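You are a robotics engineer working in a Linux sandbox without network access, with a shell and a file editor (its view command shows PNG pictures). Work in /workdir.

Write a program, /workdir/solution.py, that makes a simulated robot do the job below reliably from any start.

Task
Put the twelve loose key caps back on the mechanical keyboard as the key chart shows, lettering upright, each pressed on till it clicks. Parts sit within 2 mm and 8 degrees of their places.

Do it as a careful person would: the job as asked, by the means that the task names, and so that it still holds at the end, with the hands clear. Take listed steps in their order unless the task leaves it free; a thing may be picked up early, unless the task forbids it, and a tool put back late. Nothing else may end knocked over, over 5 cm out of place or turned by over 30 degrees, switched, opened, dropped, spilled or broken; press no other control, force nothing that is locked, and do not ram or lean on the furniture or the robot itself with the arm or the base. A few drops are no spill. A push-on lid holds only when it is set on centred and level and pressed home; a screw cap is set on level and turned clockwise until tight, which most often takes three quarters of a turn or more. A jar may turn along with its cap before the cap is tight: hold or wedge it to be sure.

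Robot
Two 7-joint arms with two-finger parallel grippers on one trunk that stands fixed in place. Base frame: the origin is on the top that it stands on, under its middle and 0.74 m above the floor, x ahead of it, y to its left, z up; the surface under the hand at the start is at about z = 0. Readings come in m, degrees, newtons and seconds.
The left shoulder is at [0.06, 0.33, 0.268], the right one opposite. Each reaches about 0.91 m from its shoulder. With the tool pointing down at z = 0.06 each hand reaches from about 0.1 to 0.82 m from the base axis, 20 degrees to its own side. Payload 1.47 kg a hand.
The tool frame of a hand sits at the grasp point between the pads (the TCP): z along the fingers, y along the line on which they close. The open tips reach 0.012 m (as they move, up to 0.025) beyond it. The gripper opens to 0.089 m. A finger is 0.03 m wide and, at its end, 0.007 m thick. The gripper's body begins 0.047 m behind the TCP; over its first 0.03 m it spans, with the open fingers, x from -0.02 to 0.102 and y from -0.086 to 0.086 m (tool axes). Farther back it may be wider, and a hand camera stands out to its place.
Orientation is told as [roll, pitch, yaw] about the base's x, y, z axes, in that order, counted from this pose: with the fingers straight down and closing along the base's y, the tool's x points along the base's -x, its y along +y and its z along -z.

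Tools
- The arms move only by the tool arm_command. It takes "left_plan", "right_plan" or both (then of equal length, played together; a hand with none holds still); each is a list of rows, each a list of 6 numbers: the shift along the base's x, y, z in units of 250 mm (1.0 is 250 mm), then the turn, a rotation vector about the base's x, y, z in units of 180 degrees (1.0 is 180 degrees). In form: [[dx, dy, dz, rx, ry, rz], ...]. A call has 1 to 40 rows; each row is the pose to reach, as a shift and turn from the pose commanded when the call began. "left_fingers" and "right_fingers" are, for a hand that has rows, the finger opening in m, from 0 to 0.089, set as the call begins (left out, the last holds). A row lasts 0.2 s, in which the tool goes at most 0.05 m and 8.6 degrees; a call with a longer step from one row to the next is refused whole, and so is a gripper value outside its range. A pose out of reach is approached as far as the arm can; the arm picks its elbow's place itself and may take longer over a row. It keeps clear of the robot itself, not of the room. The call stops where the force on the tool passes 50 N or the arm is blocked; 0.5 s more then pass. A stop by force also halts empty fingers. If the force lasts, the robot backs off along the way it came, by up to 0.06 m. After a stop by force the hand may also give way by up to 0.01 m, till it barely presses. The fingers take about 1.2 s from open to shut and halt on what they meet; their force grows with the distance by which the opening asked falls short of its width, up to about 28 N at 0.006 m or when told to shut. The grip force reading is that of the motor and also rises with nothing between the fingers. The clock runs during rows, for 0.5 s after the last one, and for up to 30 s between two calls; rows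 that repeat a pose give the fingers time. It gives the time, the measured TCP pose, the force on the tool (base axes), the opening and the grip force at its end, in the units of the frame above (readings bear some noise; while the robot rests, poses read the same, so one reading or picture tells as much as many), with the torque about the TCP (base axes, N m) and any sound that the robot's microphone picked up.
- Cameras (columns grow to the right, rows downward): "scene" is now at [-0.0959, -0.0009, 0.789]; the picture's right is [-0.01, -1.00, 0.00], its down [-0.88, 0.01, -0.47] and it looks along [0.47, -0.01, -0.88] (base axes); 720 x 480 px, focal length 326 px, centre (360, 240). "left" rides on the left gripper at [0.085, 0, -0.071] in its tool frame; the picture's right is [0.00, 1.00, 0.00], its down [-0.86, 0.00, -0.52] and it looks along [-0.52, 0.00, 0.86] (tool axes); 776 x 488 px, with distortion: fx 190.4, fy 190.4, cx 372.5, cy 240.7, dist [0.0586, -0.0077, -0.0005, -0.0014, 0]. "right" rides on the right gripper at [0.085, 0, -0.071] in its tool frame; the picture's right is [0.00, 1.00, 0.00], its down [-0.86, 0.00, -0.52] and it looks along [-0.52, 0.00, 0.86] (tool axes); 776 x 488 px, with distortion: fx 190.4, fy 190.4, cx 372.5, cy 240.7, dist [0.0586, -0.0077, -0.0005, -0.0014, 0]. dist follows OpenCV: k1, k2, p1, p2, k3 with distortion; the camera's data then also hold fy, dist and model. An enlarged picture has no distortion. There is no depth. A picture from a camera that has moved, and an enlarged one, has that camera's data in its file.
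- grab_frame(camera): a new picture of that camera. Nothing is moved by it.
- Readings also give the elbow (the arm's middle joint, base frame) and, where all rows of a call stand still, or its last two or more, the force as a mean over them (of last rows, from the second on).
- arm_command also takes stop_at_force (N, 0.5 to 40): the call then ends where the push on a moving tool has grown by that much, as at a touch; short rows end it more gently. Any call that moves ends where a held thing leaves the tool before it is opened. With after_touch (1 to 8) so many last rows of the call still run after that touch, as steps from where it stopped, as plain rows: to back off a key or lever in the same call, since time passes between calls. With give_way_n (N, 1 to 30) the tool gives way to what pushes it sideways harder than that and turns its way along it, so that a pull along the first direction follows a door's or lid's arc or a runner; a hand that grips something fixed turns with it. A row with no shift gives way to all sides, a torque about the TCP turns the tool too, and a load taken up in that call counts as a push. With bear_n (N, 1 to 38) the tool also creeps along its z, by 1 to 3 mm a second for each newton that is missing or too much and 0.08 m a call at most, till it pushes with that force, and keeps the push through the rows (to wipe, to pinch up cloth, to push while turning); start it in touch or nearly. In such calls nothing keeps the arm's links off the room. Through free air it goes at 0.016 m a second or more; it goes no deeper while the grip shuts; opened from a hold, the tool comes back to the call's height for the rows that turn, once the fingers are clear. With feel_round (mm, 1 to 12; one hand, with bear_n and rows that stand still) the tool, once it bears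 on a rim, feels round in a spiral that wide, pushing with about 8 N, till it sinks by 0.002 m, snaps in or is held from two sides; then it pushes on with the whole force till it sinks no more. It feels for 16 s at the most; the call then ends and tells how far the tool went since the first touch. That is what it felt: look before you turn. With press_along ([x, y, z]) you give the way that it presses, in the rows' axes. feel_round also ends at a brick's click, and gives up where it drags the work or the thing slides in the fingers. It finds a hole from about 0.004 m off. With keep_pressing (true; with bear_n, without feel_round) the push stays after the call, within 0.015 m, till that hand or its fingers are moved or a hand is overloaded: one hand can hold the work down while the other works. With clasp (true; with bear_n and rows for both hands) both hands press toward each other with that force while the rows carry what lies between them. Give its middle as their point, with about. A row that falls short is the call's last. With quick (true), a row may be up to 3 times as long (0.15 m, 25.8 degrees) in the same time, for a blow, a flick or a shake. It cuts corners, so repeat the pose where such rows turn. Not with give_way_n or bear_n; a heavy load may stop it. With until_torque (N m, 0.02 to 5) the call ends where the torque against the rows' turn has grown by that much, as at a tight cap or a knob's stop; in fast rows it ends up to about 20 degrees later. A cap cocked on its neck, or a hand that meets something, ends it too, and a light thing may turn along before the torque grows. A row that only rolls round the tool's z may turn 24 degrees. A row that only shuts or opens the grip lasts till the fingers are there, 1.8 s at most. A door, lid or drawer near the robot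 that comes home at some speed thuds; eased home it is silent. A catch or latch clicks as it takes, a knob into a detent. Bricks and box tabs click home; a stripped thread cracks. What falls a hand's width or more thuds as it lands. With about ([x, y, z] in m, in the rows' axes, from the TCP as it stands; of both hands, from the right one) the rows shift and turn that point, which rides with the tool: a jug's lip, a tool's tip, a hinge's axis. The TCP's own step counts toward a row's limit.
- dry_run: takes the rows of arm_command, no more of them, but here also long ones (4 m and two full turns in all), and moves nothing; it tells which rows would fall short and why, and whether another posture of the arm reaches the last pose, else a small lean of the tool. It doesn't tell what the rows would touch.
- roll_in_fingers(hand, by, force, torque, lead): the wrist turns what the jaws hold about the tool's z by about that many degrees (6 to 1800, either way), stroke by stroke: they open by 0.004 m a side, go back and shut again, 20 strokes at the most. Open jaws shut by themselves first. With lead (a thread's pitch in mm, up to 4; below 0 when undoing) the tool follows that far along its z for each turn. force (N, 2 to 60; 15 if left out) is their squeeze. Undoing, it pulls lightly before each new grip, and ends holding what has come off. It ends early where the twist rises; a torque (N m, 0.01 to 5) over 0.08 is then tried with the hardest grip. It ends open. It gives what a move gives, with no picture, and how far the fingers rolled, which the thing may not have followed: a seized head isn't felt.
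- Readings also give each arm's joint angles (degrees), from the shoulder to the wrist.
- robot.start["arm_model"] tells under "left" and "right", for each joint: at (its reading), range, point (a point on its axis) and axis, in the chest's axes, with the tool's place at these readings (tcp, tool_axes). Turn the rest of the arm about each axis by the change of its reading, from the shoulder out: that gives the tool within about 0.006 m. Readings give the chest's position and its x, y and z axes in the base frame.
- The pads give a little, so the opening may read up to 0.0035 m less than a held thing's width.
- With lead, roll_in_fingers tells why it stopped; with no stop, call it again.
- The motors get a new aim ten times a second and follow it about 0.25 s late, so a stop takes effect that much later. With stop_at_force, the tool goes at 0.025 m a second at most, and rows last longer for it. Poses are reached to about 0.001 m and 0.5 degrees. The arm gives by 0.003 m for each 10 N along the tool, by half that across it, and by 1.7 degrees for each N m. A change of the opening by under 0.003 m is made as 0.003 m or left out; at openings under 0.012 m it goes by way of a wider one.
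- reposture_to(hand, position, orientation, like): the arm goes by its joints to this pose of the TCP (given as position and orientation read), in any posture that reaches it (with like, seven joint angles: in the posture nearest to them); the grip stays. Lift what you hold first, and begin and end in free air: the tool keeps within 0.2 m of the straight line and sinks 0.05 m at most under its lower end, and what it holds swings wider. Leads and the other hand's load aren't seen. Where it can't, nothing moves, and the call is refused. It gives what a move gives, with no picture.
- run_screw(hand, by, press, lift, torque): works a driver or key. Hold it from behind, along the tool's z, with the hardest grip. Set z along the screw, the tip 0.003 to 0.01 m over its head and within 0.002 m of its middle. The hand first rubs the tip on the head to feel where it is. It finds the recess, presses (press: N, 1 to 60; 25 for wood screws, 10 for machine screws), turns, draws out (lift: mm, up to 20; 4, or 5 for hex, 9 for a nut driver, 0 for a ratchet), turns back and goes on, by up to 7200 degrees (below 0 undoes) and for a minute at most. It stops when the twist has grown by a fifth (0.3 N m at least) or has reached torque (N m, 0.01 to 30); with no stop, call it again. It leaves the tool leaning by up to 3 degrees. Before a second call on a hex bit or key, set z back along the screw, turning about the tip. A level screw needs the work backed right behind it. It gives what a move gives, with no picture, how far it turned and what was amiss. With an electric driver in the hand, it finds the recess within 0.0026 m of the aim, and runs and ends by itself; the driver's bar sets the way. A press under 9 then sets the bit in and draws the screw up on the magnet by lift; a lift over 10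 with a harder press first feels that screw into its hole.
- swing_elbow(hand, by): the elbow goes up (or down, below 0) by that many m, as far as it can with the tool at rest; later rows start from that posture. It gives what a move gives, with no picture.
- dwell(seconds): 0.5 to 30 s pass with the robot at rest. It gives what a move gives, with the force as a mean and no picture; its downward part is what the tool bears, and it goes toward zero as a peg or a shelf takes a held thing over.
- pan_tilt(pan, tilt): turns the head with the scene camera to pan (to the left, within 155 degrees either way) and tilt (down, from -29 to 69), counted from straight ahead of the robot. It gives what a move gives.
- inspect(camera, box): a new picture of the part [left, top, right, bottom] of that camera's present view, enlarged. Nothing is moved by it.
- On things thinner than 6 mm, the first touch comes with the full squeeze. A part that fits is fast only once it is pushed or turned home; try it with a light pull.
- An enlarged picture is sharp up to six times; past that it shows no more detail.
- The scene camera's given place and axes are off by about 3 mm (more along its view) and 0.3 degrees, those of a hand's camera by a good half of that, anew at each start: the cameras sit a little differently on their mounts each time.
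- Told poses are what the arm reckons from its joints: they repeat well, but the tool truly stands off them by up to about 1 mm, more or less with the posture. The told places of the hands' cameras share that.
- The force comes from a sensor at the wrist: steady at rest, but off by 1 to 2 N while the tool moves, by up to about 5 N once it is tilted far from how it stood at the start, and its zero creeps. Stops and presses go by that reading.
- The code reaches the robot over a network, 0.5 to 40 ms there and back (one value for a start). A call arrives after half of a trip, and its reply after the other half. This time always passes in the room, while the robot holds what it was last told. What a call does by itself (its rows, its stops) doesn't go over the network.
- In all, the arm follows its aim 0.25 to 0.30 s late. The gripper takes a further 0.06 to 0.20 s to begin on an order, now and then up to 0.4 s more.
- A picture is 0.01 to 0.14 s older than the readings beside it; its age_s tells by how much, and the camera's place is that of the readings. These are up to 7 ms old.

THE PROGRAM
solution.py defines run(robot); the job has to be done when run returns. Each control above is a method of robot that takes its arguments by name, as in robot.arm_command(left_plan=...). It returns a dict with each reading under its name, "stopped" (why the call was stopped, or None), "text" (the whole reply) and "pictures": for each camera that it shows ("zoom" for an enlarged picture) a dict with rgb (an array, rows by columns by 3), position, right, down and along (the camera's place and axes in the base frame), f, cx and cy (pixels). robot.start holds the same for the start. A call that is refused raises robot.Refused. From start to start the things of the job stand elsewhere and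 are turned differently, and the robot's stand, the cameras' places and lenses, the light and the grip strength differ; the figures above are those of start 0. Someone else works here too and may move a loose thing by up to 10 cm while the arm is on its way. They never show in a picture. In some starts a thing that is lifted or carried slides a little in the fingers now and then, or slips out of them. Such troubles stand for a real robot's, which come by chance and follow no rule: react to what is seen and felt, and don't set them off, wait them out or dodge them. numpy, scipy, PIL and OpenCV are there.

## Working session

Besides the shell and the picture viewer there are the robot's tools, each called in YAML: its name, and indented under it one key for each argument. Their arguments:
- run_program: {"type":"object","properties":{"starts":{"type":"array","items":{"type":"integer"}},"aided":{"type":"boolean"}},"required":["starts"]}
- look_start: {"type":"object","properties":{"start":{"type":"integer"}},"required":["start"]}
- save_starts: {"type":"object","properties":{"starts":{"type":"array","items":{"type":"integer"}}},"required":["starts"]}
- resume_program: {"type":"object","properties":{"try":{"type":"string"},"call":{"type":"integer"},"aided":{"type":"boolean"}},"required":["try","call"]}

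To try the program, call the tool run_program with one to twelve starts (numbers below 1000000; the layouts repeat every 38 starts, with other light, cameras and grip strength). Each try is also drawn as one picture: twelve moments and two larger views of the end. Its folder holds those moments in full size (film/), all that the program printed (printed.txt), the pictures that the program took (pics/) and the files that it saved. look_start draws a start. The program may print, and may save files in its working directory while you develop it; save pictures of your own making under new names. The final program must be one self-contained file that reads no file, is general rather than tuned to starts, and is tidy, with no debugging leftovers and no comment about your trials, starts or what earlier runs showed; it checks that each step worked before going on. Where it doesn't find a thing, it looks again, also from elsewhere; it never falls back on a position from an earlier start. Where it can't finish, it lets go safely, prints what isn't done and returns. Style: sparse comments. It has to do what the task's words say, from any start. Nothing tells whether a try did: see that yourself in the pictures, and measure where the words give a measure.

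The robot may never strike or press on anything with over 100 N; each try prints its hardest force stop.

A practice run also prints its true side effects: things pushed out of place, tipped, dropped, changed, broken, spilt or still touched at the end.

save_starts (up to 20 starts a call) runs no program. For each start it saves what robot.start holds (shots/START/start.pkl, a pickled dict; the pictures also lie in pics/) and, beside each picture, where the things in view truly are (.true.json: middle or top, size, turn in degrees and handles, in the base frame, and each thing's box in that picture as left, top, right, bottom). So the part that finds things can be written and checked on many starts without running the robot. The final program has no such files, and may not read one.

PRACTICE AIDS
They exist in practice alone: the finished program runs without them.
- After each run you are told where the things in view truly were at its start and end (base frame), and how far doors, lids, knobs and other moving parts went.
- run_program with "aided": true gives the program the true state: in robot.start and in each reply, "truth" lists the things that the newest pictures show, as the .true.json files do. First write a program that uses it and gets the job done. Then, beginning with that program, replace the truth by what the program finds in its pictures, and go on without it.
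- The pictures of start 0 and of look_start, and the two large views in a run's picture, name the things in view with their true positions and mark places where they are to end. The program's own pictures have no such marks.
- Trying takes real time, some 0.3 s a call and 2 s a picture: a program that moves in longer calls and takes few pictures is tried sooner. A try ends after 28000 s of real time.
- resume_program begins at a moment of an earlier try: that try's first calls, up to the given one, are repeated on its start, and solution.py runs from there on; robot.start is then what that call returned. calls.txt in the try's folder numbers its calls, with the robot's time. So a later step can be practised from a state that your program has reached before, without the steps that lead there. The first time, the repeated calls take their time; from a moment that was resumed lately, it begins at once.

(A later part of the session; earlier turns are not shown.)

```bash
cd /workdir; wc -l src/*.py; cat build.sh; cat src/p1_geom.py src/p2_arm.py
```

```text
  104 src/p1_geom.py
  372 src/p2_arm.py
  178 src/p3_rig.py
  141 src/p4_legend.py
  152 src/p5_survey.py
   80 src/p6_close.py
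  104 src/p7_lost.py
  113 src/p8_plan.py
  458 src/p9_job.py
 1702 total
python3 /workdir/dev/build.py "$@"
"""Puts the twelve loose F-row key caps back on the keyboard."""
import functools
import itertools
from collections import Counter
from dataclasses import dataclass

import cv2
import numpy as np
from scipy import ndimage
from scipy.optimize import least_squares
from scipy.spatial.transform import Rotation

HANDS = ("left", "right")
OTHER = {"left": "right", "right": "left"}
UP = np.array([0.0, 0.0, 1.0])
TOOL_DOWN = np.diag([-1.0, 1.0, -1.0])
TIP = 0.025  # fingertips beyond the TCP at a cap's width
PAD = 0.03

# Cap axes: x along the lettering, y toward its top, z up, origin in the middle of the rim.
NUMBERS = range(1, 13)
CAP_WIDTH, TOP_WIDTH, CAP_HEIGHT = 0.0181, 0.0136, 0.0116
UPRIGHT, ON_SIDE, INVERTED = 0, 101, 180  # the tilts at which a cap rests
GRIP_HEIGHT = 0.0055  # fingertips above the rim

# Keyboard axes: x along the rows, y toward the F row, origin under its middle.
PITCH = 0.01905
CASE = np.array([0.362, 0.144, 0.019])
KEY_TOP, STEM_TOP, SLIDER_Z, SEAT_Z = 0.036, 0.029, 0.025, 0.0242
ROW_Y = 0.0541
SLOT_X = (np.array([2.5, 3.5, 4.5, 5.5, 7, 8, 9, 10, 11.5, 12.5, 13.5, 14.5]) - 9.125) * PITCH
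CHART = np.array([0.42, 0.143, 0.179])


class Trouble(Exception):
    """A step did not work out."""


class Slip(Trouble):
    """The held cap left the fingers."""


def turn(axis, degrees):
    return Rotation.from_euler(axis, degrees, degrees=True).as_matrix()


def rotvec(R):
    return Rotation.from_matrix(R).as_rotvec(degrees=True)


def angle(R):
    return np.degrees(np.arccos(np.clip((np.trace(R, axis1=-2, axis2=-1) - 1) / 2, -1, 1)))


def wrap(degrees):
    return (degrees + 180) % 360 - 180


def norm(v):
    return np.linalg.norm(v, axis=-1)


@dataclass(eq=False)
class Pose:
    p: np.ndarray
    R: np.ndarray

    @staticmethod
    def flat(x, y, yaw, z=0.0):
        return Pose(np.array([x, y, z], float), turn("z", yaw))

    def __mul__(self, other):
        return Pose(self.p + self.R @ other.p, self.R @ other.R)

    def inverse(self):
        return Pose(-self.R.T @ self.p, self.R.T)

    def world(self, points):
        return np.asarray(points) @ self.R.T + self.p

    def local(self, points):
        return (np.asarray(points) - self.p) @ self.R

    def shifted(self, by):
        return Pose(self.p + by, self.R)

    @property
    def yaw(self):
        return np.degrees(np.arctan2(self.R[1, 0], self.R[0, 0]))


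def box_distance(points, low, high):
    d = np.maximum(np.asarray(low) - points, points - np.asarray(high))
    return norm(np.maximum(d, 0)) + np.minimum(d.max(-1), 0)


def capsule_distance(points, a, b, radius):
    """Distances (..., points, capsules) from points to the capsules' skins."""
    d = b - a
    length2 = np.maximum((d * d).sum(-1), 1e-9)[..., None, :]
    along = points @ np.swapaxes(d, -1, -2) - (a * d).sum(-1)[..., None, :]
    t = np.clip(along / length2, 0, 1)
    far2 = (points ** 2).sum(-1)[..., None] - 2 * points @ np.swapaxes(a, -1, -2) + (a * a).sum(-1)[..., None, :]
    return np.sqrt(np.maximum(far2 + t * (t * length2 - 2 * along), 0)) - radius


# ---------------------------------------------------------------- the robot's body

# Capsules (link, end, end, radius), from the shoulder, with the right arm stretched upward; the left is its mirror image.
ARM_SHAPE = [
    (0, (0, 0, -0.25), (0, 0, -0.06), 0.047),
    (0, (0, 0, -0.285), (0, 0, -0.285), 0.068),
    (0, (-0.085, -0.015, -0.243), (-0.085, 0.015, -0.243), 0.014),
    (0, (-0.06, -0.015, -0.243), (-0.06, 0.015, -0.243), 0.016),
    (1, (0, -0.012, 0), (0, 0.03, 0), 0.05),
    (2, (0, 0.092, -0.008), (0, 0.092, 0.115), 0.042),
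    (2, (0, 0.06, 0.115), (0, 0, 0.115), 0.046),
    (2, (0, 0, 0.115), (0, 0, 0.19), 0.044),
    (3, (0, 0, 0.19), (0.03, 0.03, 0.285), 0.042),
    (3, (0.0525, 0.025, 0.293), (0.0525, -0.04, 0.293), 0.046),
    (4, (0.0525, -0.082, 0.293), (-0.025, -0.082, 0.355), 0.038),
    (4, (-0.025, -0.06, 0.355), (-0.025, 0, 0.355), 0.042),
    (4, (-0.025, 0, 0.355), (-0.025, 0, 0.48), 0.042),
    (5, (-0.025, 0, 0.48), (-0.025, -0.01, 0.52), 0.04),
    (5, (-0.025, -0.035, 0.53), (-0.025, -0.052, 0.635), 0.031),
    (6, (-0.025, 0.008, 0.635), (-0.102, 0.008, 0.635), 0.043),
    (6, (-0.04, 0, 0.65), (-0.101, 0, 0.69), 0.036),
    (6, (-0.101, 0, 0.64), (-0.101, 0, 0.715), 0.038),
]
MAST_SHAPE = [
    ((0, 0, 0), (0, 0, 0.01), 0.055),
    ((0, 0, 0.04), (0, 0, 0.07), 0.04),
    ((-0.08, -0.013, 0.098), (0.06, -0.013, 0.098), 0.016),
    ((-0.08, 0.013, 0.098), (0.06, 0.013, 0.098), 0.016),
    ((-0.005, 0, 0.11), (-0.135, 0, 0.76), 0.022),
]
HEAD_SHAPE = [((-0.13, -0.04, 0.81), (-0.13, 0.04, 0.81), 0.07)]
# The arm's controller keeps the hands this far from the arms' feet and from the mast.
KEEP_OUT = [((0, 0, 0.035), (0, 0, 0.045), 0.055)] + [
    zone for y in (-0.33, 0.33)
    for zone in (((0.033, y, 0.063), (0.075, y, 0.063), 0.072), ((0.07, y, 0.1), (0.07, y, 0.21), 0.058))]
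BEHIND = 0.45  # how far behind the robot an arm may swing
EFFORT = np.array([1.2, 1.2, 1, 1, 0.8, 0.8, 0.35])  # cost of a degree in each joint


def gripper_shape(width):
    """Capsules (end, end, radius) in the tool's axes."""
    half = width / 2
    tip = TIP - 0.055 + np.sqrt(0.055 ** 2 - (half - 0.009) ** 2)
    shape = [
        ((0.005, -0.028, -0.07), (0.005, 0.028, -0.07), 0.025),
        ((0.002, -0.022, -0.098), (0.002, 0.022, -0.098), 0.03),
        ((0, -0.012, -0.127), (0, 0.012, -0.127), 0.036),
        ((-0.011, -0.04, -0.055), (-0.011, 0.04, -0.055), 0.01),
        ((0.021, -0.04, -0.055), (0.021, 0.04, -0.055), 0.01),
        ((0, -0.045, -0.165), (0, -0.045, -0.165), 0.012),
        ((0.092, 0, -0.082), (0.092, 0, -0.082), 0.022),
        ((0.04, 0, -0.12), (0.075, 0, -0.098), 0.009),
    ]
    for s in (-1, 1):
        knuckle = (0, s * (0.05 + 0.33 * width), -0.045)
        for x, y, z, r in ((0.0125, 0.0035, 0.0035, 0.0035), (0.01, 0.007, 0.018, 0.007),
                           (0.01, 0.007, 0.031, 0.007), (0.008, 0.009, 0.046, 0.01)):
            shape.append(((-x, s * (half + y), tip - z), (x, s * (half + y), tip - z), r))
        shape += [((0, s * (half + 0.02), tip - 0.052), knuckle, 0.007),
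                  (knuckle, (0, s * 0.05, -0.066), 0.007),
                  ((-0.045, s * 0.007, -0.091), (-0.045, s * 0.007, -0.107), 0.014)]
    return shape


def stack(shape):
    return [np.array(column, float) for column in zip(*shape)]


def balls_along(a, b, radius):
    """Fills capsules with balls; gives their middles and the capsule of each."""
    counts = np.ceil(norm(b - a) / np.maximum(radius, 0.009)).astype(int) + 1
    return (np.concatenate([np.linspace(*ends) for ends in zip(a, b, counts)]),
            np.repeat(np.arange(len(a)), counts))


class Arm:
    """Kinematics and shape of one arm; joint angles are in degrees, one row per posture."""

    def __init__(self, model, chest):
        points, axes = np.array(model["point"], float), np.array(model["axis"], float)
        axes /= norm(axes)[:, None]
        tool = Pose(np.array(model["tcp"], float), np.array(model["tool_axes"], float).T)
        for j, at in enumerate(model["at"]):
            R = Rotation.from_rotvec(-at * axes[j], degrees=True).as_matrix()
            back = Pose(points[j] - R @ points[j], R)
            points[j + 1:], axes[j + 1:], tool = back.world(points[j + 1:]), axes[j + 1:] @ R.T, back * tool
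        self.points, self.axes = points + chest, axes
        self.tool0 = Pose(tool.p + chest, Rotation.from_matrix(tool.R).as_matrix())
        self.shoulder = self.points[0]
        self.skew = np.array([np.cross(np.eye(3), axis) for axis in axes])
        self.sign = np.where(axes[:, 2] < -0.5, -1.0, 1.0)
        self.low, self.high = np.array(model["range"], float).T
        self.shapes = {}

    def links(self, q):
        q = np.radians(np.atleast_2d(q))[:, :, None, None]
        steps = np.eye(3) + np.sin(q) * self.skew + (1 - np.cos(q)) * (self.skew @ self.skew)
        R, t = np.empty((len(q), 8, 3, 3)), np.zeros((len(q), 8, 3))
        R[:, 0] = np.eye(3)
        for j in range(7):
            R[:, j + 1] = R[:, j] @ steps[:, j]
            t[:, j + 1] = t[:, j] + (R[:, j] - R[:, j + 1]) @ self.points[j]
        return R, t

    def tools(self, q):
        R, t = self.links(q)
        return R[:, 7] @ self.tool0.p + t[:, 7], R[:, 7] @ self.tool0.R

    def tool(self, q):
        p, R = self.tools(q)
        return Pose(p[0], R[0])

    def solve(self, p, R, q, steps=16, limited=True):
        """Damped least squares from the postures q; gives the results and which of them are there."""
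        q = np.array(np.atleast_2d(q), float)
        leeway = np.where(limited, -2, [180, -2] * 3 + [180])
        low, high = self.low - leeway, self.high + leeway
        for _ in range(steps):
            turns, t = self.links(q)
            at, axes_now = turns[:, 7] @ self.tool0.p + t[:, 7], turns[:, 7] @ self.tool0.R
            error = np.hstack([p - at, 0.15 * np.cross(axes_now, R, axis=-2).sum(-1)])
            axes = (turns[:, :7] @ self.axes[..., None])[..., 0]
            pivots = (turns[:, :7] @ self.points[..., None])[..., 0] + t[:, :7]
            J = np.concatenate([np.cross(axes, at[:, None] - pivots), 0.3 * axes], 2)
            J[(q <= low) | (q >= high)] *= 0.05
            step = np.degrees(J @ np.linalg.solve(J.swapaxes(1, 2) @ J + 1e-4 * np.eye(6), error[..., None]))[..., 0]
            step *= 25 / np.maximum(np.abs(step).max(1, keepdims=True), 25)
            q = np.clip(q + step, low, high)
        return q, (norm(error) < 5e-4) & (angle(axes_now.swapaxes(1, 2) @ R) < 1)

    def postures(self, poses, swivels, wrists):
        """Postures for these tool poses, with the index of the pose that each reaches."""
        index, swivel, wrist = np.array(list(itertools.product(range(len(poses)), swivels, wrists))).T
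        p, R = np.array([x.p for x in poses])[index], np.array([x.R for x in poses])[index]
        reach = p - 0.25 * R[:, :, 2] - self.shoulder
        radius = norm(reach[:, :2])
        q = np.zeros((len(p), 7))
        q[:, 0] = wrap(np.degrees(np.arctan2(reach[:, 1], reach[:, 0])) - swivel)
        q[:, 1] = np.interp(radius, [0.2, 0.5, 0.75], [-25, 20, 60])
        q[:, 2] = swivel
        q[:, 3] = np.interp(radius, [0.2, 0.5, 0.75], [175, 120, 50])
        rest = self.links(q * self.sign)[0][:, 4].swapaxes(1, 2) @ R @ self.tool0.R.T
        q[:, 4] = np.degrees(np.arctan2(wrist * rest[:, 1, 2], wrist * rest[:, 0, 2]))
        q[:, 5] = wrist * np.degrees(np.arccos(np.clip(rest[:, 2, 2], -1, 1)))
        q[:, 6] = np.degrees(np.arctan2(wrist * rest[:, 2, 1], -wrist * rest[:, 2, 0]))
        q = self.solve(p, R, q * self.sign, 6, limited=False)[0]
        q[:, ::2] = wrap(q[:, ::2])
        q, there = self.solve(p, R, np.clip(q, self.low + 3, self.high - 3), 10)
        return q[there], index[there]

    def legs(self, start, goal):
        """Splits a joint move until the tool keeps near a straight line in each part."""
        path = self.tools(np.linspace(start, goal, 11))[0]
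        sag = min(path[0, 2], path[-1, 2]) - path[:, 2].min()
        if norm(path - np.linspace(path[0], path[-1], 11)).max() < 0.12 and sag < 0.03:
            return [goal]
        return self.legs(start, (start + goal) / 2) + self.legs((start + goal) / 2, goal)

    def shape(self, width):
        key = round(width, 3)
        if key not in self.shapes:
            link, a, b, radius = stack(ARM_SHAPE)
            hand_a, hand_b, hand_radius = stack(gripper_shape(key))
            link = np.r_[link, [7] * len(hand_a)].astype(int)
            mirror = [1, self.sign[0], 1]
            a = np.r_[a * mirror + self.shoulder, self.tool0.world(hand_a)]
            b = np.r_[b * mirror + self.shoulder, self.tool0.world(hand_b)]
            radius = np.r_[radius, hand_radius]
            self.shapes[key] = link, a, b, radius, *balls_along(a, b, radius)
        return self.shapes[key]

    @staticmethod
    def carry(frames, link, points):
        R, t = frames
        return np.concatenate([points[link == j] @ R[:, j].swapaxes(1, 2) + t[:, j, None] for j in range(8)], 1)

    def capsules(self, q, width):
        link, a, b, radius, _, _ = self.shape(width)
        frames = self.links(q)
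        return self.carry(frames, link, a), self.carry(frames, link, b), radius, link

    def balls(self, q, width):
        link, _, _, radius, middles, owner = self.shape(width)
        return self.carry(self.links(q), link[owner], middles), radius[owner], link[owner]


class Room:
    """What stands on and round the desk."""

    CELL = 0.005
    CORNER = np.array([-0.25, -1.15])
    GRID = (230, 460)
    CLUTTER_HEIGHT = 0.32

    def __init__(self):
        self.desk = self.keyboard = self.chart = self.clutter = None

    def cells(self):
        i, j = np.indices(self.GRID)
        return np.dstack([i * self.CELL + self.CORNER[0], j * self.CELL + self.CORNER[1], np.zeros(self.GRID)])

    def index(self, points):
        ij = np.rint((points[..., :2] - self.CORNER) / self.CELL).astype(int)
        return np.clip(ij[..., 0], 0, self.GRID[0] - 1), np.clip(ij[..., 1], 0, self.GRID[1] - 1)

    def to_keyboard(self, points):
        local = self.keyboard.local(points)
        half = CASE / 2
        return np.minimum(box_distance(local, [-half[0], -half[1], -1], [half[0], half[1], CASE[2]]),
                          box_distance(local, [-0.174, -0.064, 0], [0.174, 0.064, KEY_TOP]))

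    def to_chart(self, points):
        x, y, z = np.moveaxis(np.abs(self.chart.local(points)), -1, 0)
        half, height = CHART[1] / 2, CHART[2]
        face = (y * height + (z - height) * half) / np.hypot(half, height)
        d = np.stack([x - CHART[0] / 2, np.maximum(face, z - height)], -1)
        return norm(np.maximum(d, 0)) + np.minimum(d.max(-1), 0)

    def to_things(self, points):
        d = np.full(points.shape[:-1], 1.0)
        if self.keyboard is not None:
            d = np.minimum(d, self.to_keyboard(points))
        if self.chart is not None:
            d = np.minimum(d, self.to_chart(points) - 0.003)
        return d

    def to_walls(self, points):
        (_, right), (back, left) = self.desk
        return np.minimum(back - points[..., 0], np.minimum(points[..., 1] - right, left - points[..., 1]))

    def on_desk(self, points, margin=0.012):
        inside = (self.to_walls(points) > margin) & (points[..., 0] > self.desk[0, 0] + margin)
        return inside & (self.to_clutter(points) > margin)

    def to_clutter(self, points):
        if self.clutter is None:
            return np.full(points.shape[:-1], 1.0)
        return np.hypot(self.clutter[self.index(points)], np.maximum(points[..., 2] - self.CLUTTER_HEIGHT, 0))


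class Space:
    """Clearances of one arm's postures from the room and from the rest of the robot."""

    def __init__(self, arm, room, width, others, caps=(), laden=False, barred=()):
        self.arm, self.room, self.width, self.laden = arm, room, width, laden
        self.caps, self.barred = np.reshape(caps, (-1, 3)), np.reshape(barred, (-1, 7))
        a, b, radius, link = arm.capsules(np.zeros(7), width)
        self.fixed = [np.r_[own[link == 0], rest] for own, rest in zip((a[0], b[0], radius), others)]

    def from_room(self, middles, radius, link):
        """Room left by the balls; the fingers may come closer to things than the arm may."""
        finger = radius < 0.0075
        spare = np.where(link < 7, 0.015, np.where(finger, 0.0, 0.003))
        d = np.minimum(self.room.to_things(middles) - spare, self.room.to_walls(middles) - 0.005)
        d = np.minimum(d, np.where(link > 2, self.room.to_clutter(middles) - 0.005, 1))
        d = np.minimum(d, middles[..., 2] + np.where(finger, 0.008, -spare))
        d = np.minimum(d, middles[..., 0] + BEHIND)
        low = middles[..., 2] - radius < 0.05
        if len(self.caps) and low.any():
            d[low] = np.minimum(d[low], norm(middles[low][:, None] - self.caps).min(1) - 0.012)
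        return (d - radius).min(-1)

    def from_body(self, middles, radius, moving=True):
        d = capsule_distance(middles, *self.fixed).min(2) - np.where(radius < 0.0075, 0.002, 0.01)
        if moving:
            d = np.minimum(d, capsule_distance(middles, *stack(KEEP_OUT)).min(2))
        return (d - radius).min(1)

    def gripper(self, poses):
        """The least clearance of the bare gripper at these poses, while its fingers shut."""
        least = np.full(len(poses), np.inf)
        for width in np.arange(self.width, CAP_WIDTH, -0.018):
            a, b, radius = stack(gripper_shape(width) + [((0, 0, -0.16), (0, 0, -0.24), 0.038)])
            middles, owner = balls_along(a, b, radius)
            middles, radius = np.array([pose.world(middles) for pose in poses]), radius[owner]
            least = np.min([least, self.from_room(middles, radius, np.full(len(radius), 7)),
                            self.from_body(middles, radius, width == self.width)], 0)
        return least

    def clearances(self, q):
        """Clearances of these postures: from the room, of the gripper from the body, of the arm from the robot."""
        middles, radius, link = self.arm.balls(q, self.width)
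        room = self.from_room(middles[:, link > 1], radius[link > 1], link[link > 1])
        if self.laden:
            p, R = self.arm.tools(q)
            room = np.minimum(room, self.from_room((p + TIP * R[:, :, 2])[:, None], np.array([0.011]), np.array([7])))
        wrist, upper = (link == 5) | (link == 6), (link > 1) & (link < 5)
        others = [column[4:] for column in self.fixed]
        arm = np.minimum(self.from_body(middles[:, wrist], radius[wrist]),
                         (capsule_distance(middles[:, upper], *others).min(2) - radius[upper]).min(1) - 0.01)
        a, b, thick, part = self.arm.capsules(q, self.width)
        for moving, met in ((link > 4, (part == 1) | (part == 2)), (link == 7, (part == 3) | (part == 4))):
            d = capsule_distance(middles[:, moving], a[:, met], b[:, met], thick[met]).min(2)
            arm = np.minimum(arm, (d - radius[moving]).min(1) - 0.012)
        return np.array([room, self.from_body(middles[:, link == 7], radius[link == 7]), arm])

    def route(self, start, goal):
        """Postures that lead from start to goal in straight, clear joint moves."""
        wanted, ends = 0.018, np.array([start, goal])
        tight = np.minimum(self.clearances(ends) - 0.002, wanted)
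        end_tools = self.arm.tools(ends)[0]

        def clear(q):
            off = norm(self.arm.tools(q)[0][:, None] - end_tools) + 0.001 * np.abs(q[:, None] - ends).max(2)
            needed = np.minimum((tight[:, None] + 0.1 * np.maximum(off - 0.02, 0)).min(2), wanted)
            return (self.clearances(q) >= needed).all(0)

        def advance(a, b):
            """How far the straight move from a to b is clear."""
            line = np.linspace(a, b, int(np.ceil(np.abs(b - a) @ [.4, .4, .25, .25, .1, .1, .1] / 1.2)) + 2)
            for i in range(1, len(line), 12):
                blocked = ~clear(line[i:i + 12])
                if blocked.any():
                    return line[max(i + blocked.argmax() - 2, 0)]
            return b

        path = self.explore(start, goal, advance)
        return path and shorten(path, lambda a, b: advance(a, b) is b)[1:]

    def explore(self, start, goal, advance):
        """Grows a tree of clear moves from each end till the two meet."""
        rng, trees = np.random.default_rng(), ([[start]], [[goal]])

        def grow(tree, target):
            branch = tree[effort(np.array([branch[-1] for branch in tree]), target).argmin()]
            tip = advance(branch[-1], target)
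            if tip is target or effort(tip, branch[-1]) > 2:
                tree.append(branch + [tip])
                return tree[-1]
            return None

        target = start
        for count in range(1200):
            first, second = trees[::(-1) ** count]
            if (branch := grow(first, target)) and (other := grow(second, branch[-1])) and other[-1] is branch[-1]:
                return (branch + other[-2::-1])[::(-1) ** count]
            near = second[rng.integers(len(second))][-1] if rng.random() < 0.5 else start + rng.random() * (goal - start)
            target = self.stray(near, min(10 + count / 4, 50), rng)
        return None

    def stray(self, q, scatter, rng):
        """A posture near q, more likely a higher one."""
        if rng.random() < 0.5:
            q = q + rng.normal(0, scatter, 7) - [0, scatter / 2, 0, scatter / 2, 0, 0, 0]
        else:
            tool = self.arm.tool(q)
            away = rng.normal(0, scatter / 500, 3) + (UP - rng.random() * tool.R[:, 2]) * rng.uniform(0, scatter / 100)
            q = self.arm.solve(tool.p + away, tool.R, q, 6)[0][0]
        return np.clip(q, self.arm.low + 4, self.arm.high - 4)


def effort(a, b):
    return norm((a - b) * EFFORT)


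def shorten(path, joined):
    """Cuts corners off a path, where that saves more than a stop costs."""
    rng = np.random.default_rng(0)

    def length(points):
        return (effort(np.array(points[1:]), points[:-1]) + 25).sum()

    for _ in range(80 * (len(path) > 2)):
        cuts = np.sort(rng.uniform(-0.5, len(path) - 0.5, 2).clip(0, len(path) - 1))
        cuts = np.where(rng.random(2) < 0.5, np.rint(cuts), cuts)
        a, b = (np.array([np.interp(cut, range(len(path)), joint) for joint in np.transpose(path)]) for cut in cuts)
        shorter = path[:int(np.ceil(cuts[0]))] + [a, b] + path[int(cuts[1]) + 1:]
        if length(shorter) < length(path) - 1 and joined(a, b):
            path = shorter
    return path
```

```bash
cd /workdir; cat src/p3_rig.py src/p7_lost.py src/p8_plan.py
```

```text
# ---------------------------------------------------------------- the robot's controls

class View:
    """A picture together with its camera."""

    def __init__(self, picture):
        self.rgb = np.ascontiguousarray(picture["rgb"], np.uint8)
        R = Rotation.from_matrix(np.c_[picture["right"], picture["down"], picture["along"]]).as_matrix()
        self.eye = Pose(np.array(picture["position"], float), R)
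        self.focal = np.array([picture["f"], picture.get("fy", picture["f"])])
        self.centre = np.array([picture["cx"], picture["cy"]]) - 0.5
        self.lens = picture.get("dist", np.zeros(5))
        self.size = np.array(self.rgb.shape[1::-1])

    def project(self, points):
        local = self.eye.local(points)
        x, y = np.moveaxis(local[..., :2] / np.maximum(local[..., 2:], 1e-4), -1, 0)
        k1, k2, p1, p2, _ = self.lens
        r2 = np.minimum(x * x + y * y, 5.5)
        bend = 1 + k1 * r2 + k2 * r2 * r2
        bent = np.stack([x * (bend + 2 * p1 * y) + p2 * (r2 + 2 * x * x),
                         y * (bend + 2 * p2 * x) + p1 * (r2 + 2 * y * y)], -1)
        return np.where(local[..., 2:] > 1e-3, bent * self.focal + self.centre, -1e4)

    def shows(self, points, border=2):
        pixels = self.project(points)
        return ((pixels >= border) & (pixels <= self.size - 1 - border)).all(-1)

    def sample(self, points, image=None):
        """The picture's values at a grid of points."""
        pixels = np.clip(self.project(points), -1e4, 1e4).astype(np.float32)
        return cv2.remap(self.rgb if image is None else image, pixels[..., 0], pixels[..., 1], cv2.INTER_LINEAR,
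                         borderMode=cv2.BORDER_REPLICATE)

    def gray(self):
        return self.rgb.mean(2, dtype=np.float32)

    def shade(self, points):
        pixels = np.moveaxis(self.project(points)[..., ::-1], -1, 0)
        return ndimage.map_coordinates(self.gray, pixels, float, order=1, mode="nearest")

    def grain(self, points):
        """The width of a pixel at these points."""
        return self.eye.local(points)[..., 2] / self.focal[0]

    def rays(self, pixels):
        """Directions of these pixels of an enlarged picture."""
        flat = (np.asarray(pixels) - self.centre) / self.focal
        return np.concatenate([flat, np.ones_like(flat[..., :1])], -1) @ self.eye.R.T

    def on_level(self, pixels, z):
        rays = self.rays(pixels)
        return self.eye.p + rays * (z - self.eye.p[2]) / np.minimum(rays[..., 2:], -1e-6)


class Rig:
    """The robot's controls, in terms of poses."""

    def __init__(self, robot):
        self.robot, self.state = robot, robot.start
        chest = np.array(robot.start["chest position"])
        self.arms = {hand: Arm(robot.start["arm_model"][hand], chest) for hand in HANDS}
        self.aim = {hand: self.pose(hand) for hand in HANDS}
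        self.plain = {name: View(picture) for name, picture in robot.start["pictures"].items()}
        self.mounts = {hand: self.pose(hand).inverse() * self.plain[hand].eye for hand in HANDS}

    def pose(self, hand):
        R = Rotation.from_euler("xyz", self.state[hand + "_orientation"], degrees=True).as_matrix()
        return Pose(np.array(self.state[hand + "_position"], float), R @ TOOL_DOWN)

    def joints(self, hand):
        return np.array(self.state[hand + "_joint angles"], float)

    def width(self, hand):
        return self.state[hand + "_width"]

    def force(self, hand):
        return np.array(self.state[hand + "_force"], float)

    def body(self, other, q):
        """Capsules of the mast and of the other arm in this posture."""
        a, b, radius, _ = self.arms[other].capsules(q, self.width(other))
        return [np.r_[x, y] for x, y in zip((a[0], b[0], radius), stack(MAST_SHAPE + HEAD_SHAPE))]

    def balls(self):
        """The whole robot as balls: middles and radii."""
        a, b, radius = stack(MAST_SHAPE)
        middles, owner = balls_along(a, b, radius)
        parts = [(middles, radius[owner])]
        for hand in HANDS:
            middles, radius, _ = self.arms[hand].balls(self.joints(hand), self.width(hand))
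            parts.append((middles[0], radius))
        return [np.concatenate(column) for column in zip(*parts)]

    def move(self, hand, goal, step=0.03, rest=0, fingers=None, **options):
        """Moves the tool in a straight line; tells why it stopped short, if it did."""
        aim = self.aim[hand]
        shift, swing = goal.p - aim.p, rotvec(goal.R @ aim.R.T)
        count = int(np.clip(np.ceil(max(norm(shift) / step, norm(swing) / 7)), 1, 40 - rest))
        rows = np.minimum(np.arange(1, count + rest + 1) / count, 1)[:, None] * np.r_[shift / 0.25, swing / 180]
        if fingers is not None:
            options[hand + "_fingers"] = fingers
        self.state = self.robot.arm_command(**{hand + "_plan": rows.tolist()}, **options)
        stopped, missed = self.state["stopped"], norm(self.pose(hand).p - goal.p)
        if not stopped and missed > (0.002 if "out of reach" in self.state["text"] else 0.015):
            stopped = f"the {hand} hand falls short"
        self.aim[hand] = self.pose(hand) if stopped else goal
        return stopped

    def reaches(self, hand, goal):
        aim = self.aim[hand]
        row = np.r_[(goal.p - aim.p) / 0.25, rotvec(goal.R @ aim.R.T) / 180]
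        return "would fall short" not in self.robot.dry_run(**{hand + "_plan": [row.tolist()]})["text"]

    def shift(self, hand, by, **options):
        return self.move(hand, self.aim[hand].shifted(by), **options)

    def grip(self, hand, width):
        self.move(hand, self.aim[hand], rest=2 + int(abs(width - self.width(hand)) / 0.013), fingers=width)

    def settle(self, hand, goal, within=0.0002):
        """Takes out what is left of the tool's error after a move."""
        for _ in range(3):
            now, aim = self.pose(hand), self.aim[hand]
            if norm(goal.p - now.p) < within and angle(goal.R @ now.R.T) < 0.6:
                break
            corrected = Pose(aim.p + goal.p - now.p, goal.R @ now.R.T @ aim.R)
            if norm(corrected.p - goal.p) > 0.004:
                return f"the {hand} hand does not get there"
            if stopped := self.move(hand, corrected, rest=1):
                return stopped
        return None

    def reposture(self, hand, q, goal=None, splits=2):
        """Moves the arm by its joints, in halves where the whole move is refused."""
        goal = goal or self.arms[hand].tool(q)
        orientation = Rotation.from_matrix(goal.R @ TOOL_DOWN).as_euler("xyz", degrees=True)
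        try:
            self.state = self.robot.reposture_to(hand=hand, position=goal.p.tolist(),
                                                 orientation=orientation.tolist(), like=q.tolist())
        except self.robot.Refused:
            if not splits:
                return f"the {hand} arm finds no way"
            return (self.reposture(hand, (self.joints(hand) + q) / 2, None, splits - 1)
                    or self.reposture(hand, q, goal, splits - 1))
        self.aim[hand] = self.pose(hand) if self.state["stopped"] else goal
        return self.state["stopped"]

    def turn_head(self, pan, tilt):
        self.state = self.robot.pan_tilt(pan=float(pan), tilt=float(tilt))
        self.plain["scene"] = self.look("scene")

    def camera(self, name):
        """The plain view's camera as it stands now."""
        if name in HANDS:
            self.plain[name].eye = self.pose(name) * self.mounts[name]
        return self.plain[name]

    def placed(self, name, view):
        if name in HANDS:
            view.eye.p = self.pose(name).world(self.mounts[name].p)
        return view

    def look(self, name):
        return self.placed(name, View(self.robot.grab_frame(camera=name)["pictures"][name]))

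    def look_at(self, name, points):
        """An enlarged picture that holds these points."""
        camera = self.camera(name)
        pixels = camera.project(np.reshape(points, (-1, 3)))
        low, high = pixels.min(0), pixels.max(0)
        half = camera.size / 2 * np.clip(((high - low + 8) / camera.size).max(), 1 / 6, 1)
        middle = np.clip((low + high) / 2, half, camera.size - half)
        box = np.rint(np.r_[middle - half, middle + half]).astype(int).tolist()
        return self.placed(name, View(self.robot.inspect(camera=name, box=box)["pictures"]["zoom"]))


# ---------------------------------------------------------------- caps that have fallen

@dataclass(eq=False)
class Cap:
    pose: Pose  # on the desk, z up; a cap on its side has its top toward x
    number: int = None
    score: float = 0.0
    tilt: float = None  # None for a spot that may or may not be a cap


@functools.cache
def cap_corners(tilt):
    ring = np.array([(a * x, b * y, 0) for a in (-1, 1) for b in (-1, 1) for x, y in ((1, 0.92), (0.92, 1))]) / 2
    corners = np.r_[ring * CAP_WIDTH, ring * TOP_WIDTH + TOP] @ turn("y", tilt).T
    return corners - [(corners[:, 0].min() + corners[:, 0].max()) / 2, 0, corners[:, 2].min()]


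def silhouette(cells, shape):
    hull = cv2.convexHull(np.rint(cells * 16).astype(np.int32))
    return cv2.fillConvexPoly(np.zeros(shape, np.uint8), hull, 255, cv2.LINE_AA, 4) / np.float32(255)


def match_outline(view, guess, reach):
    """The way of resting whose outline stands out best from the desk, within reach of the guessed cap."""
    cell, half, eye = 0.0003, 55, view.eye.p
    middle = guess.pose.world(TOP / 2)
    screen = Pose(middle, Rotation.align_vectors([middle - eye], [UP])[0].as_matrix())
    steps = span(reach + half * cell, cell)
    blue = view.sample(screen.world(grid(steps, steps)), blueness(view))
    mask = np.clip((np.float32(np.percentile(blue, 75)) - blue - 0.1) / 0.2, 0, 1)
    soft = max(0.0007, 1.5 * view.grain(middle)) / cell
    matches = []
    for tilt, turns in ((UPRIGHT, span(45, 5)), (INVERTED, span(45, 5)), (ON_SIDE, span(180, 5))):
        for by in turns:
            pose = guess.pose * Pose.flat(0, 0, by)
            corners = screen.local(pose.world(cap_corners(tilt)))
            cells = corners[:, :2] / (1 + corners[:, 2:] / norm(middle - eye)) / cell + half
            shape = silhouette(cells, (2 * half + 1,) * 2)
            edge = shape - cv2.GaussianBlur(shape, (0, 0), soft)
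            _, score, _, at = cv2.minMaxLoc(cv2.matchTemplate(mask, edge / edge[edge > 0].sum(), cv2.TM_CCORR))
            ray = screen.world([*steps[np.array(at) + half], 0]) - eye
            shift = eye + ray * (middle[2] - eye[2]) / ray[2] - middle
            expected = tilt == guess.tilt and abs(by) < 8
            matches.append(Cap(pose.shifted(shift), None, score + 0.04 * expected, tilt))
    return max(matches, key=lambda match: match.score)


def keyboard_heights(points, seated):
    """How high the keyboard stands at these points of its own axes."""
    x, y = points[..., 0] / PITCH + 9.125, points[..., 1] / PITCH
    heights = np.where((np.abs(points[..., :2]) < CASE[:2] / 2).all(-1), CASE[2], 0.0)
    for number, slot in zip(NUMBERS, SLOT_X):
        heights[np.abs(points[..., :2] - [slot, ROW_Y]).max(-1) < 0.008] = KEY_TOP if number in seated else STEM_TOP
    for row, begin, end, _ in KEYS:
        heights[(x > begin) & (x < end) & (np.abs(y - row) <= 0.5)] = KEY_TOP
    return heights


class Snapshot:
    """The keyboard as a parked camera sees it, squared up in the plane of the key tops."""

    CELL = 0.0005
    POINTS = grid(span(0.2, CELL), span(0.09, CELL), KEY_TOP)

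    def __init__(self, view, keyboard, seated):
        pose = fit_keyboard(view, keyboard)[0]
        self.eye, self.seated = pose.local(view.eye.p), set(seated)
        self.image = cv2.GaussianBlur(np.sqrt(view.sample(pose.world(self.POINTS), view.gray)), (0, 0), 1.2)

    def cells(self, points):
        rays = points - self.eye
        flat = self.eye + rays * (KEY_TOP - self.eye[2]) / rays[..., 2:]
        return np.float32((flat - self.POINTS[0, 0])[..., :2] / self.CELL)

    def change(self, before):
        """For each place, the share of a cap's area that looks other than it did before."""
        shift = cv2.phaseCorrelate(self.image, before.image)[0]
        old = cv2.warpAffine(before.image, np.c_[np.eye(2), -np.array(shift)], self.image.shape[::-1],
                             borderMode=cv2.BORDER_REPLICATE)
        old *= np.median(self.image / (old + 0.01))
        apart = np.maximum(self.image - cv2.dilate(old, disc(1)), cv2.erode(old, disc(1)) - self.image)
        counts = np.ones_like(old)
        for number in self.seated - before.seated:
            corners = cap_corners(UPRIGHT) * 1.2 + [SLOT_X[number - 1], ROW_Y, SEAT_Z - 0.001]
            counts *= 1 - silhouette(self.cells(corners), old.shape)
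        area = disc(20) / disc(20).sum()
        changed = cv2.filter2D(np.clip(apart / 0.5 - 0.4, 0, 1) * counts, -1, area)
        return changed / np.maximum(cv2.filter2D(counts, -1, area), 0.7)


def find_stray(snapshots, references, seated):
    """The middle of a cap that lies on the keyboard, in the keyboard's axes, and how clearly it shows."""
    points = grid(span(CASE[0] / 2, 0.001), span(CASE[1] / 2, 0.001))
    support = cv2.erode(cv2.dilate(keyboard_heights(points, seated), disc(5)), disc(7))
    changes = [now.change(before) for now, before in zip(snapshots, references)]
    found = []
    for lift in (0.005, 0.008, 0.011):
        points[..., 2] = support + lift
        votes = np.mean([cv2.remap(change, now.cells(points), None, cv2.INTER_LINEAR)
                         for now, change in zip(snapshots, changes)], 0)
        found.append((points.reshape(-1, 3)[votes.argmax()].copy(), votes.max()))
    return max(found, key=lambda match: match[1])


# ---------------------------------------------------------------- planning

OPEN, RELEASE = 0.03, 0.024
STAND_OFF = 0.04
PARK = np.array([0, -20, 0, 75, 0, 125, 0.0])


@dataclass(eq=False)
class Hold:
    hand: str
    number: int  # None unless the cap is upright and was read
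    pose: Pose  # as the cap is to be set down, in the tool's axes


@dataclass(frozen=True)
class Grip:
    """How the tool stands on a cap: turned to a side, leaning about the closing line, off square, off centre."""
    side: float
    lean: float = 0
    skew: float = 0
    offset: float = 0
    opening: float = OPEN
    flips: bool = False

    def tool(self):
        R = turn("z", self.side + self.skew) @ TOOL_DOWN @ turn("y", self.lean)
        if self.flips:
            return Pose(np.array([-self.offset, 0, 0.0016 + PAD / 2 * abs(R[2, 0])]) - TIP * R[:, 2], R)
        if not self.lean:
            return Pose(R[:, 0] * self.offset + UP * (GRIP_HEIGHT + TIP), R)
        corner = np.array([-PAD / 2 * np.sign(R[2, 0]), 0, TIP])
        outward = R @ (corner * [1, 0, 0]) * [1, 1, 0]
        along, low = (np.interp(abs(self.lean), [10, 25, 45], values) for values in ([0.014, 0.008, 0.004],
                                                                                    [0.003, 0.002, 0.002]))
        return Pose(outward / norm(outward) * (along + self.offset) + UP * low - R @ corner, R)

    @property
    def cost(self):
        return 3 * abs(self.lean) + 4 * abs(self.skew) + 5000 * (self.opening - OPEN) + 20000 * abs(self.offset)


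SIDES = (0, 90, 180, 270)
LEANS = (0, -12, 12, -24, 24, -34, 34, 44, 54, 62)
OTHER_GRIPS = [
    [Grip(side) for side in SIDES],
    [Grip(side, lean, skew, offset, 0.034) for side in SIDES for skew in (0, -15, 15, -30, 30)
     for lean, offset in [(lean, 0) for lean in LEANS] + [(0, -0.01), (0, 0.01)]],
    [Grip(side, lean, skew, offset, opening) for side in SIDES for lean in (-24, -34, 44, 54, 62)
     for skew in (0, -15, 15, -30, 30, 45) for offset in (0, 0.003) for opening in (0.034, 0.05, 0.065, 0.08)],
]
# Gripped with one of these and let go with the other, a cap is rolled by a quarter turn.
FLIPS = {48: Grip(0, -34, flips=True), -34: Grip(180, 48, flips=True)}


def flip_grips(tilt):
    turns, offset = (SIDES, 0) if tilt == INVERTED else ((0,), 0.004)
    return [Grip(side + 180 * (lean < 0), lean, offset=offset, flips=True) for side in turns for lean in FLIPS]


def fishing_grips(middle, seated):
    """(cost, opening, tool pose) for taking a cap off the keyboard, all in the keyboard's axes."""
    found = []
    for opening, side, lean in itertools.product((0.029, 0.038), range(0, 360, 30), (0, -24, 24, 45)):
        R = turn("z", side) @ TOOL_DOWN @ turn("y", lean)
        swept = grid(span(PAD / 2 + 0.001, 0.002), span(opening / 2 + 0.008, 0.002))
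        swept = np.concatenate([swept.reshape(-1, 3)] + [swept[:, [0, -1]].reshape(-1, 3) - UP * up
                                                         for up in np.arange(0.004, 0.025, 0.004)]) @ R.T
        for offset in span(0.012, 0.004):
            tip = middle * [1, 1, 0] + turn("z", side)[:, 0] * offset
            tip[2] = (keyboard_heights(swept + tip, seated) - swept[:, 2]).max() + 0.0015
            across, _, short = (middle - tip) @ R
            cost = 50000 * max(short + 0.001, 0) + 25000 * max(abs(across) - 0.005, 0) + 2000 * abs(across)
            found.append((cost + 3 * abs(lean) + 100 * (opening < 0.03), opening, Pose(tip - TIP * R[:, 2], R)))
    return sorted(found, key=lambda grip: grip[0])[:80]


@dataclass(eq=False)
class Visit:
    """A way to bring a hand to one of several poses: by a posture that stands off it."""
    hand: str
    index: int
    goal: Pose
    above: Pose
    q: np.ndarray
    cost: float


def standing_off(pose):
    return pose.shifted(-STAND_OFF * pose.R[:, 2])


def visits(hand, space, poses, aboves=None, thorough=False):
    """The clear postures for going to these poses in a straight line from those above them."""
    arm, aboves = space.arm, aboves or [standing_off(pose) for pose in poses]
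    open_ones = np.flatnonzero(space.gripper(poses) > 0.001)
    if not len(open_ones):
        return []
    swivels, wrists = ((0, -25, 25, -50, 50, -75, 75, -105, 105), (1, -1)) if thorough else ((0, -30, 30), (1,))
    q, index = arm.postures([poses[i] for i in open_ones], swivels, wrists)
    index = open_ones[index]
    if not len(q):
        return []
    high, there = arm.solve(np.array([aboves[i].p for i in index]), np.array([aboves[i].R for i in index]), q, 8)
    travel = np.minimum(np.minimum(q, high) - arm.low, arm.high - np.maximum(q, high)).min(1)
    clearances = np.minimum(space.clearances(q), space.clearances(high))
    cost = [4000, 9000, 6000] @ np.maximum([[0.012], [0.012], [0.033]] - clearances, 0)
    cost += 8 * np.maximum(15 - travel, 0) + 10 * np.maximum(np.abs(q - high).max(1) - 15, 0)
    cost += 3 * np.maximum(20 - np.abs(q[:, 5]), 0) + 2 * np.maximum(np.abs(q[:, [0, 2, 4]]) - 100, 0).sum(1)
    cost += 300 * (np.abs(high[:, None] - space.barred).max(2) < 20).sum(1)
    good = there & (clearances > 0.001).all(0) & (travel > 3)
    return [Visit(hand, index[i], poses[index[i]], aboves[index[i]], high[i], cost[i]) for i in np.flatnonzero(good)]
```

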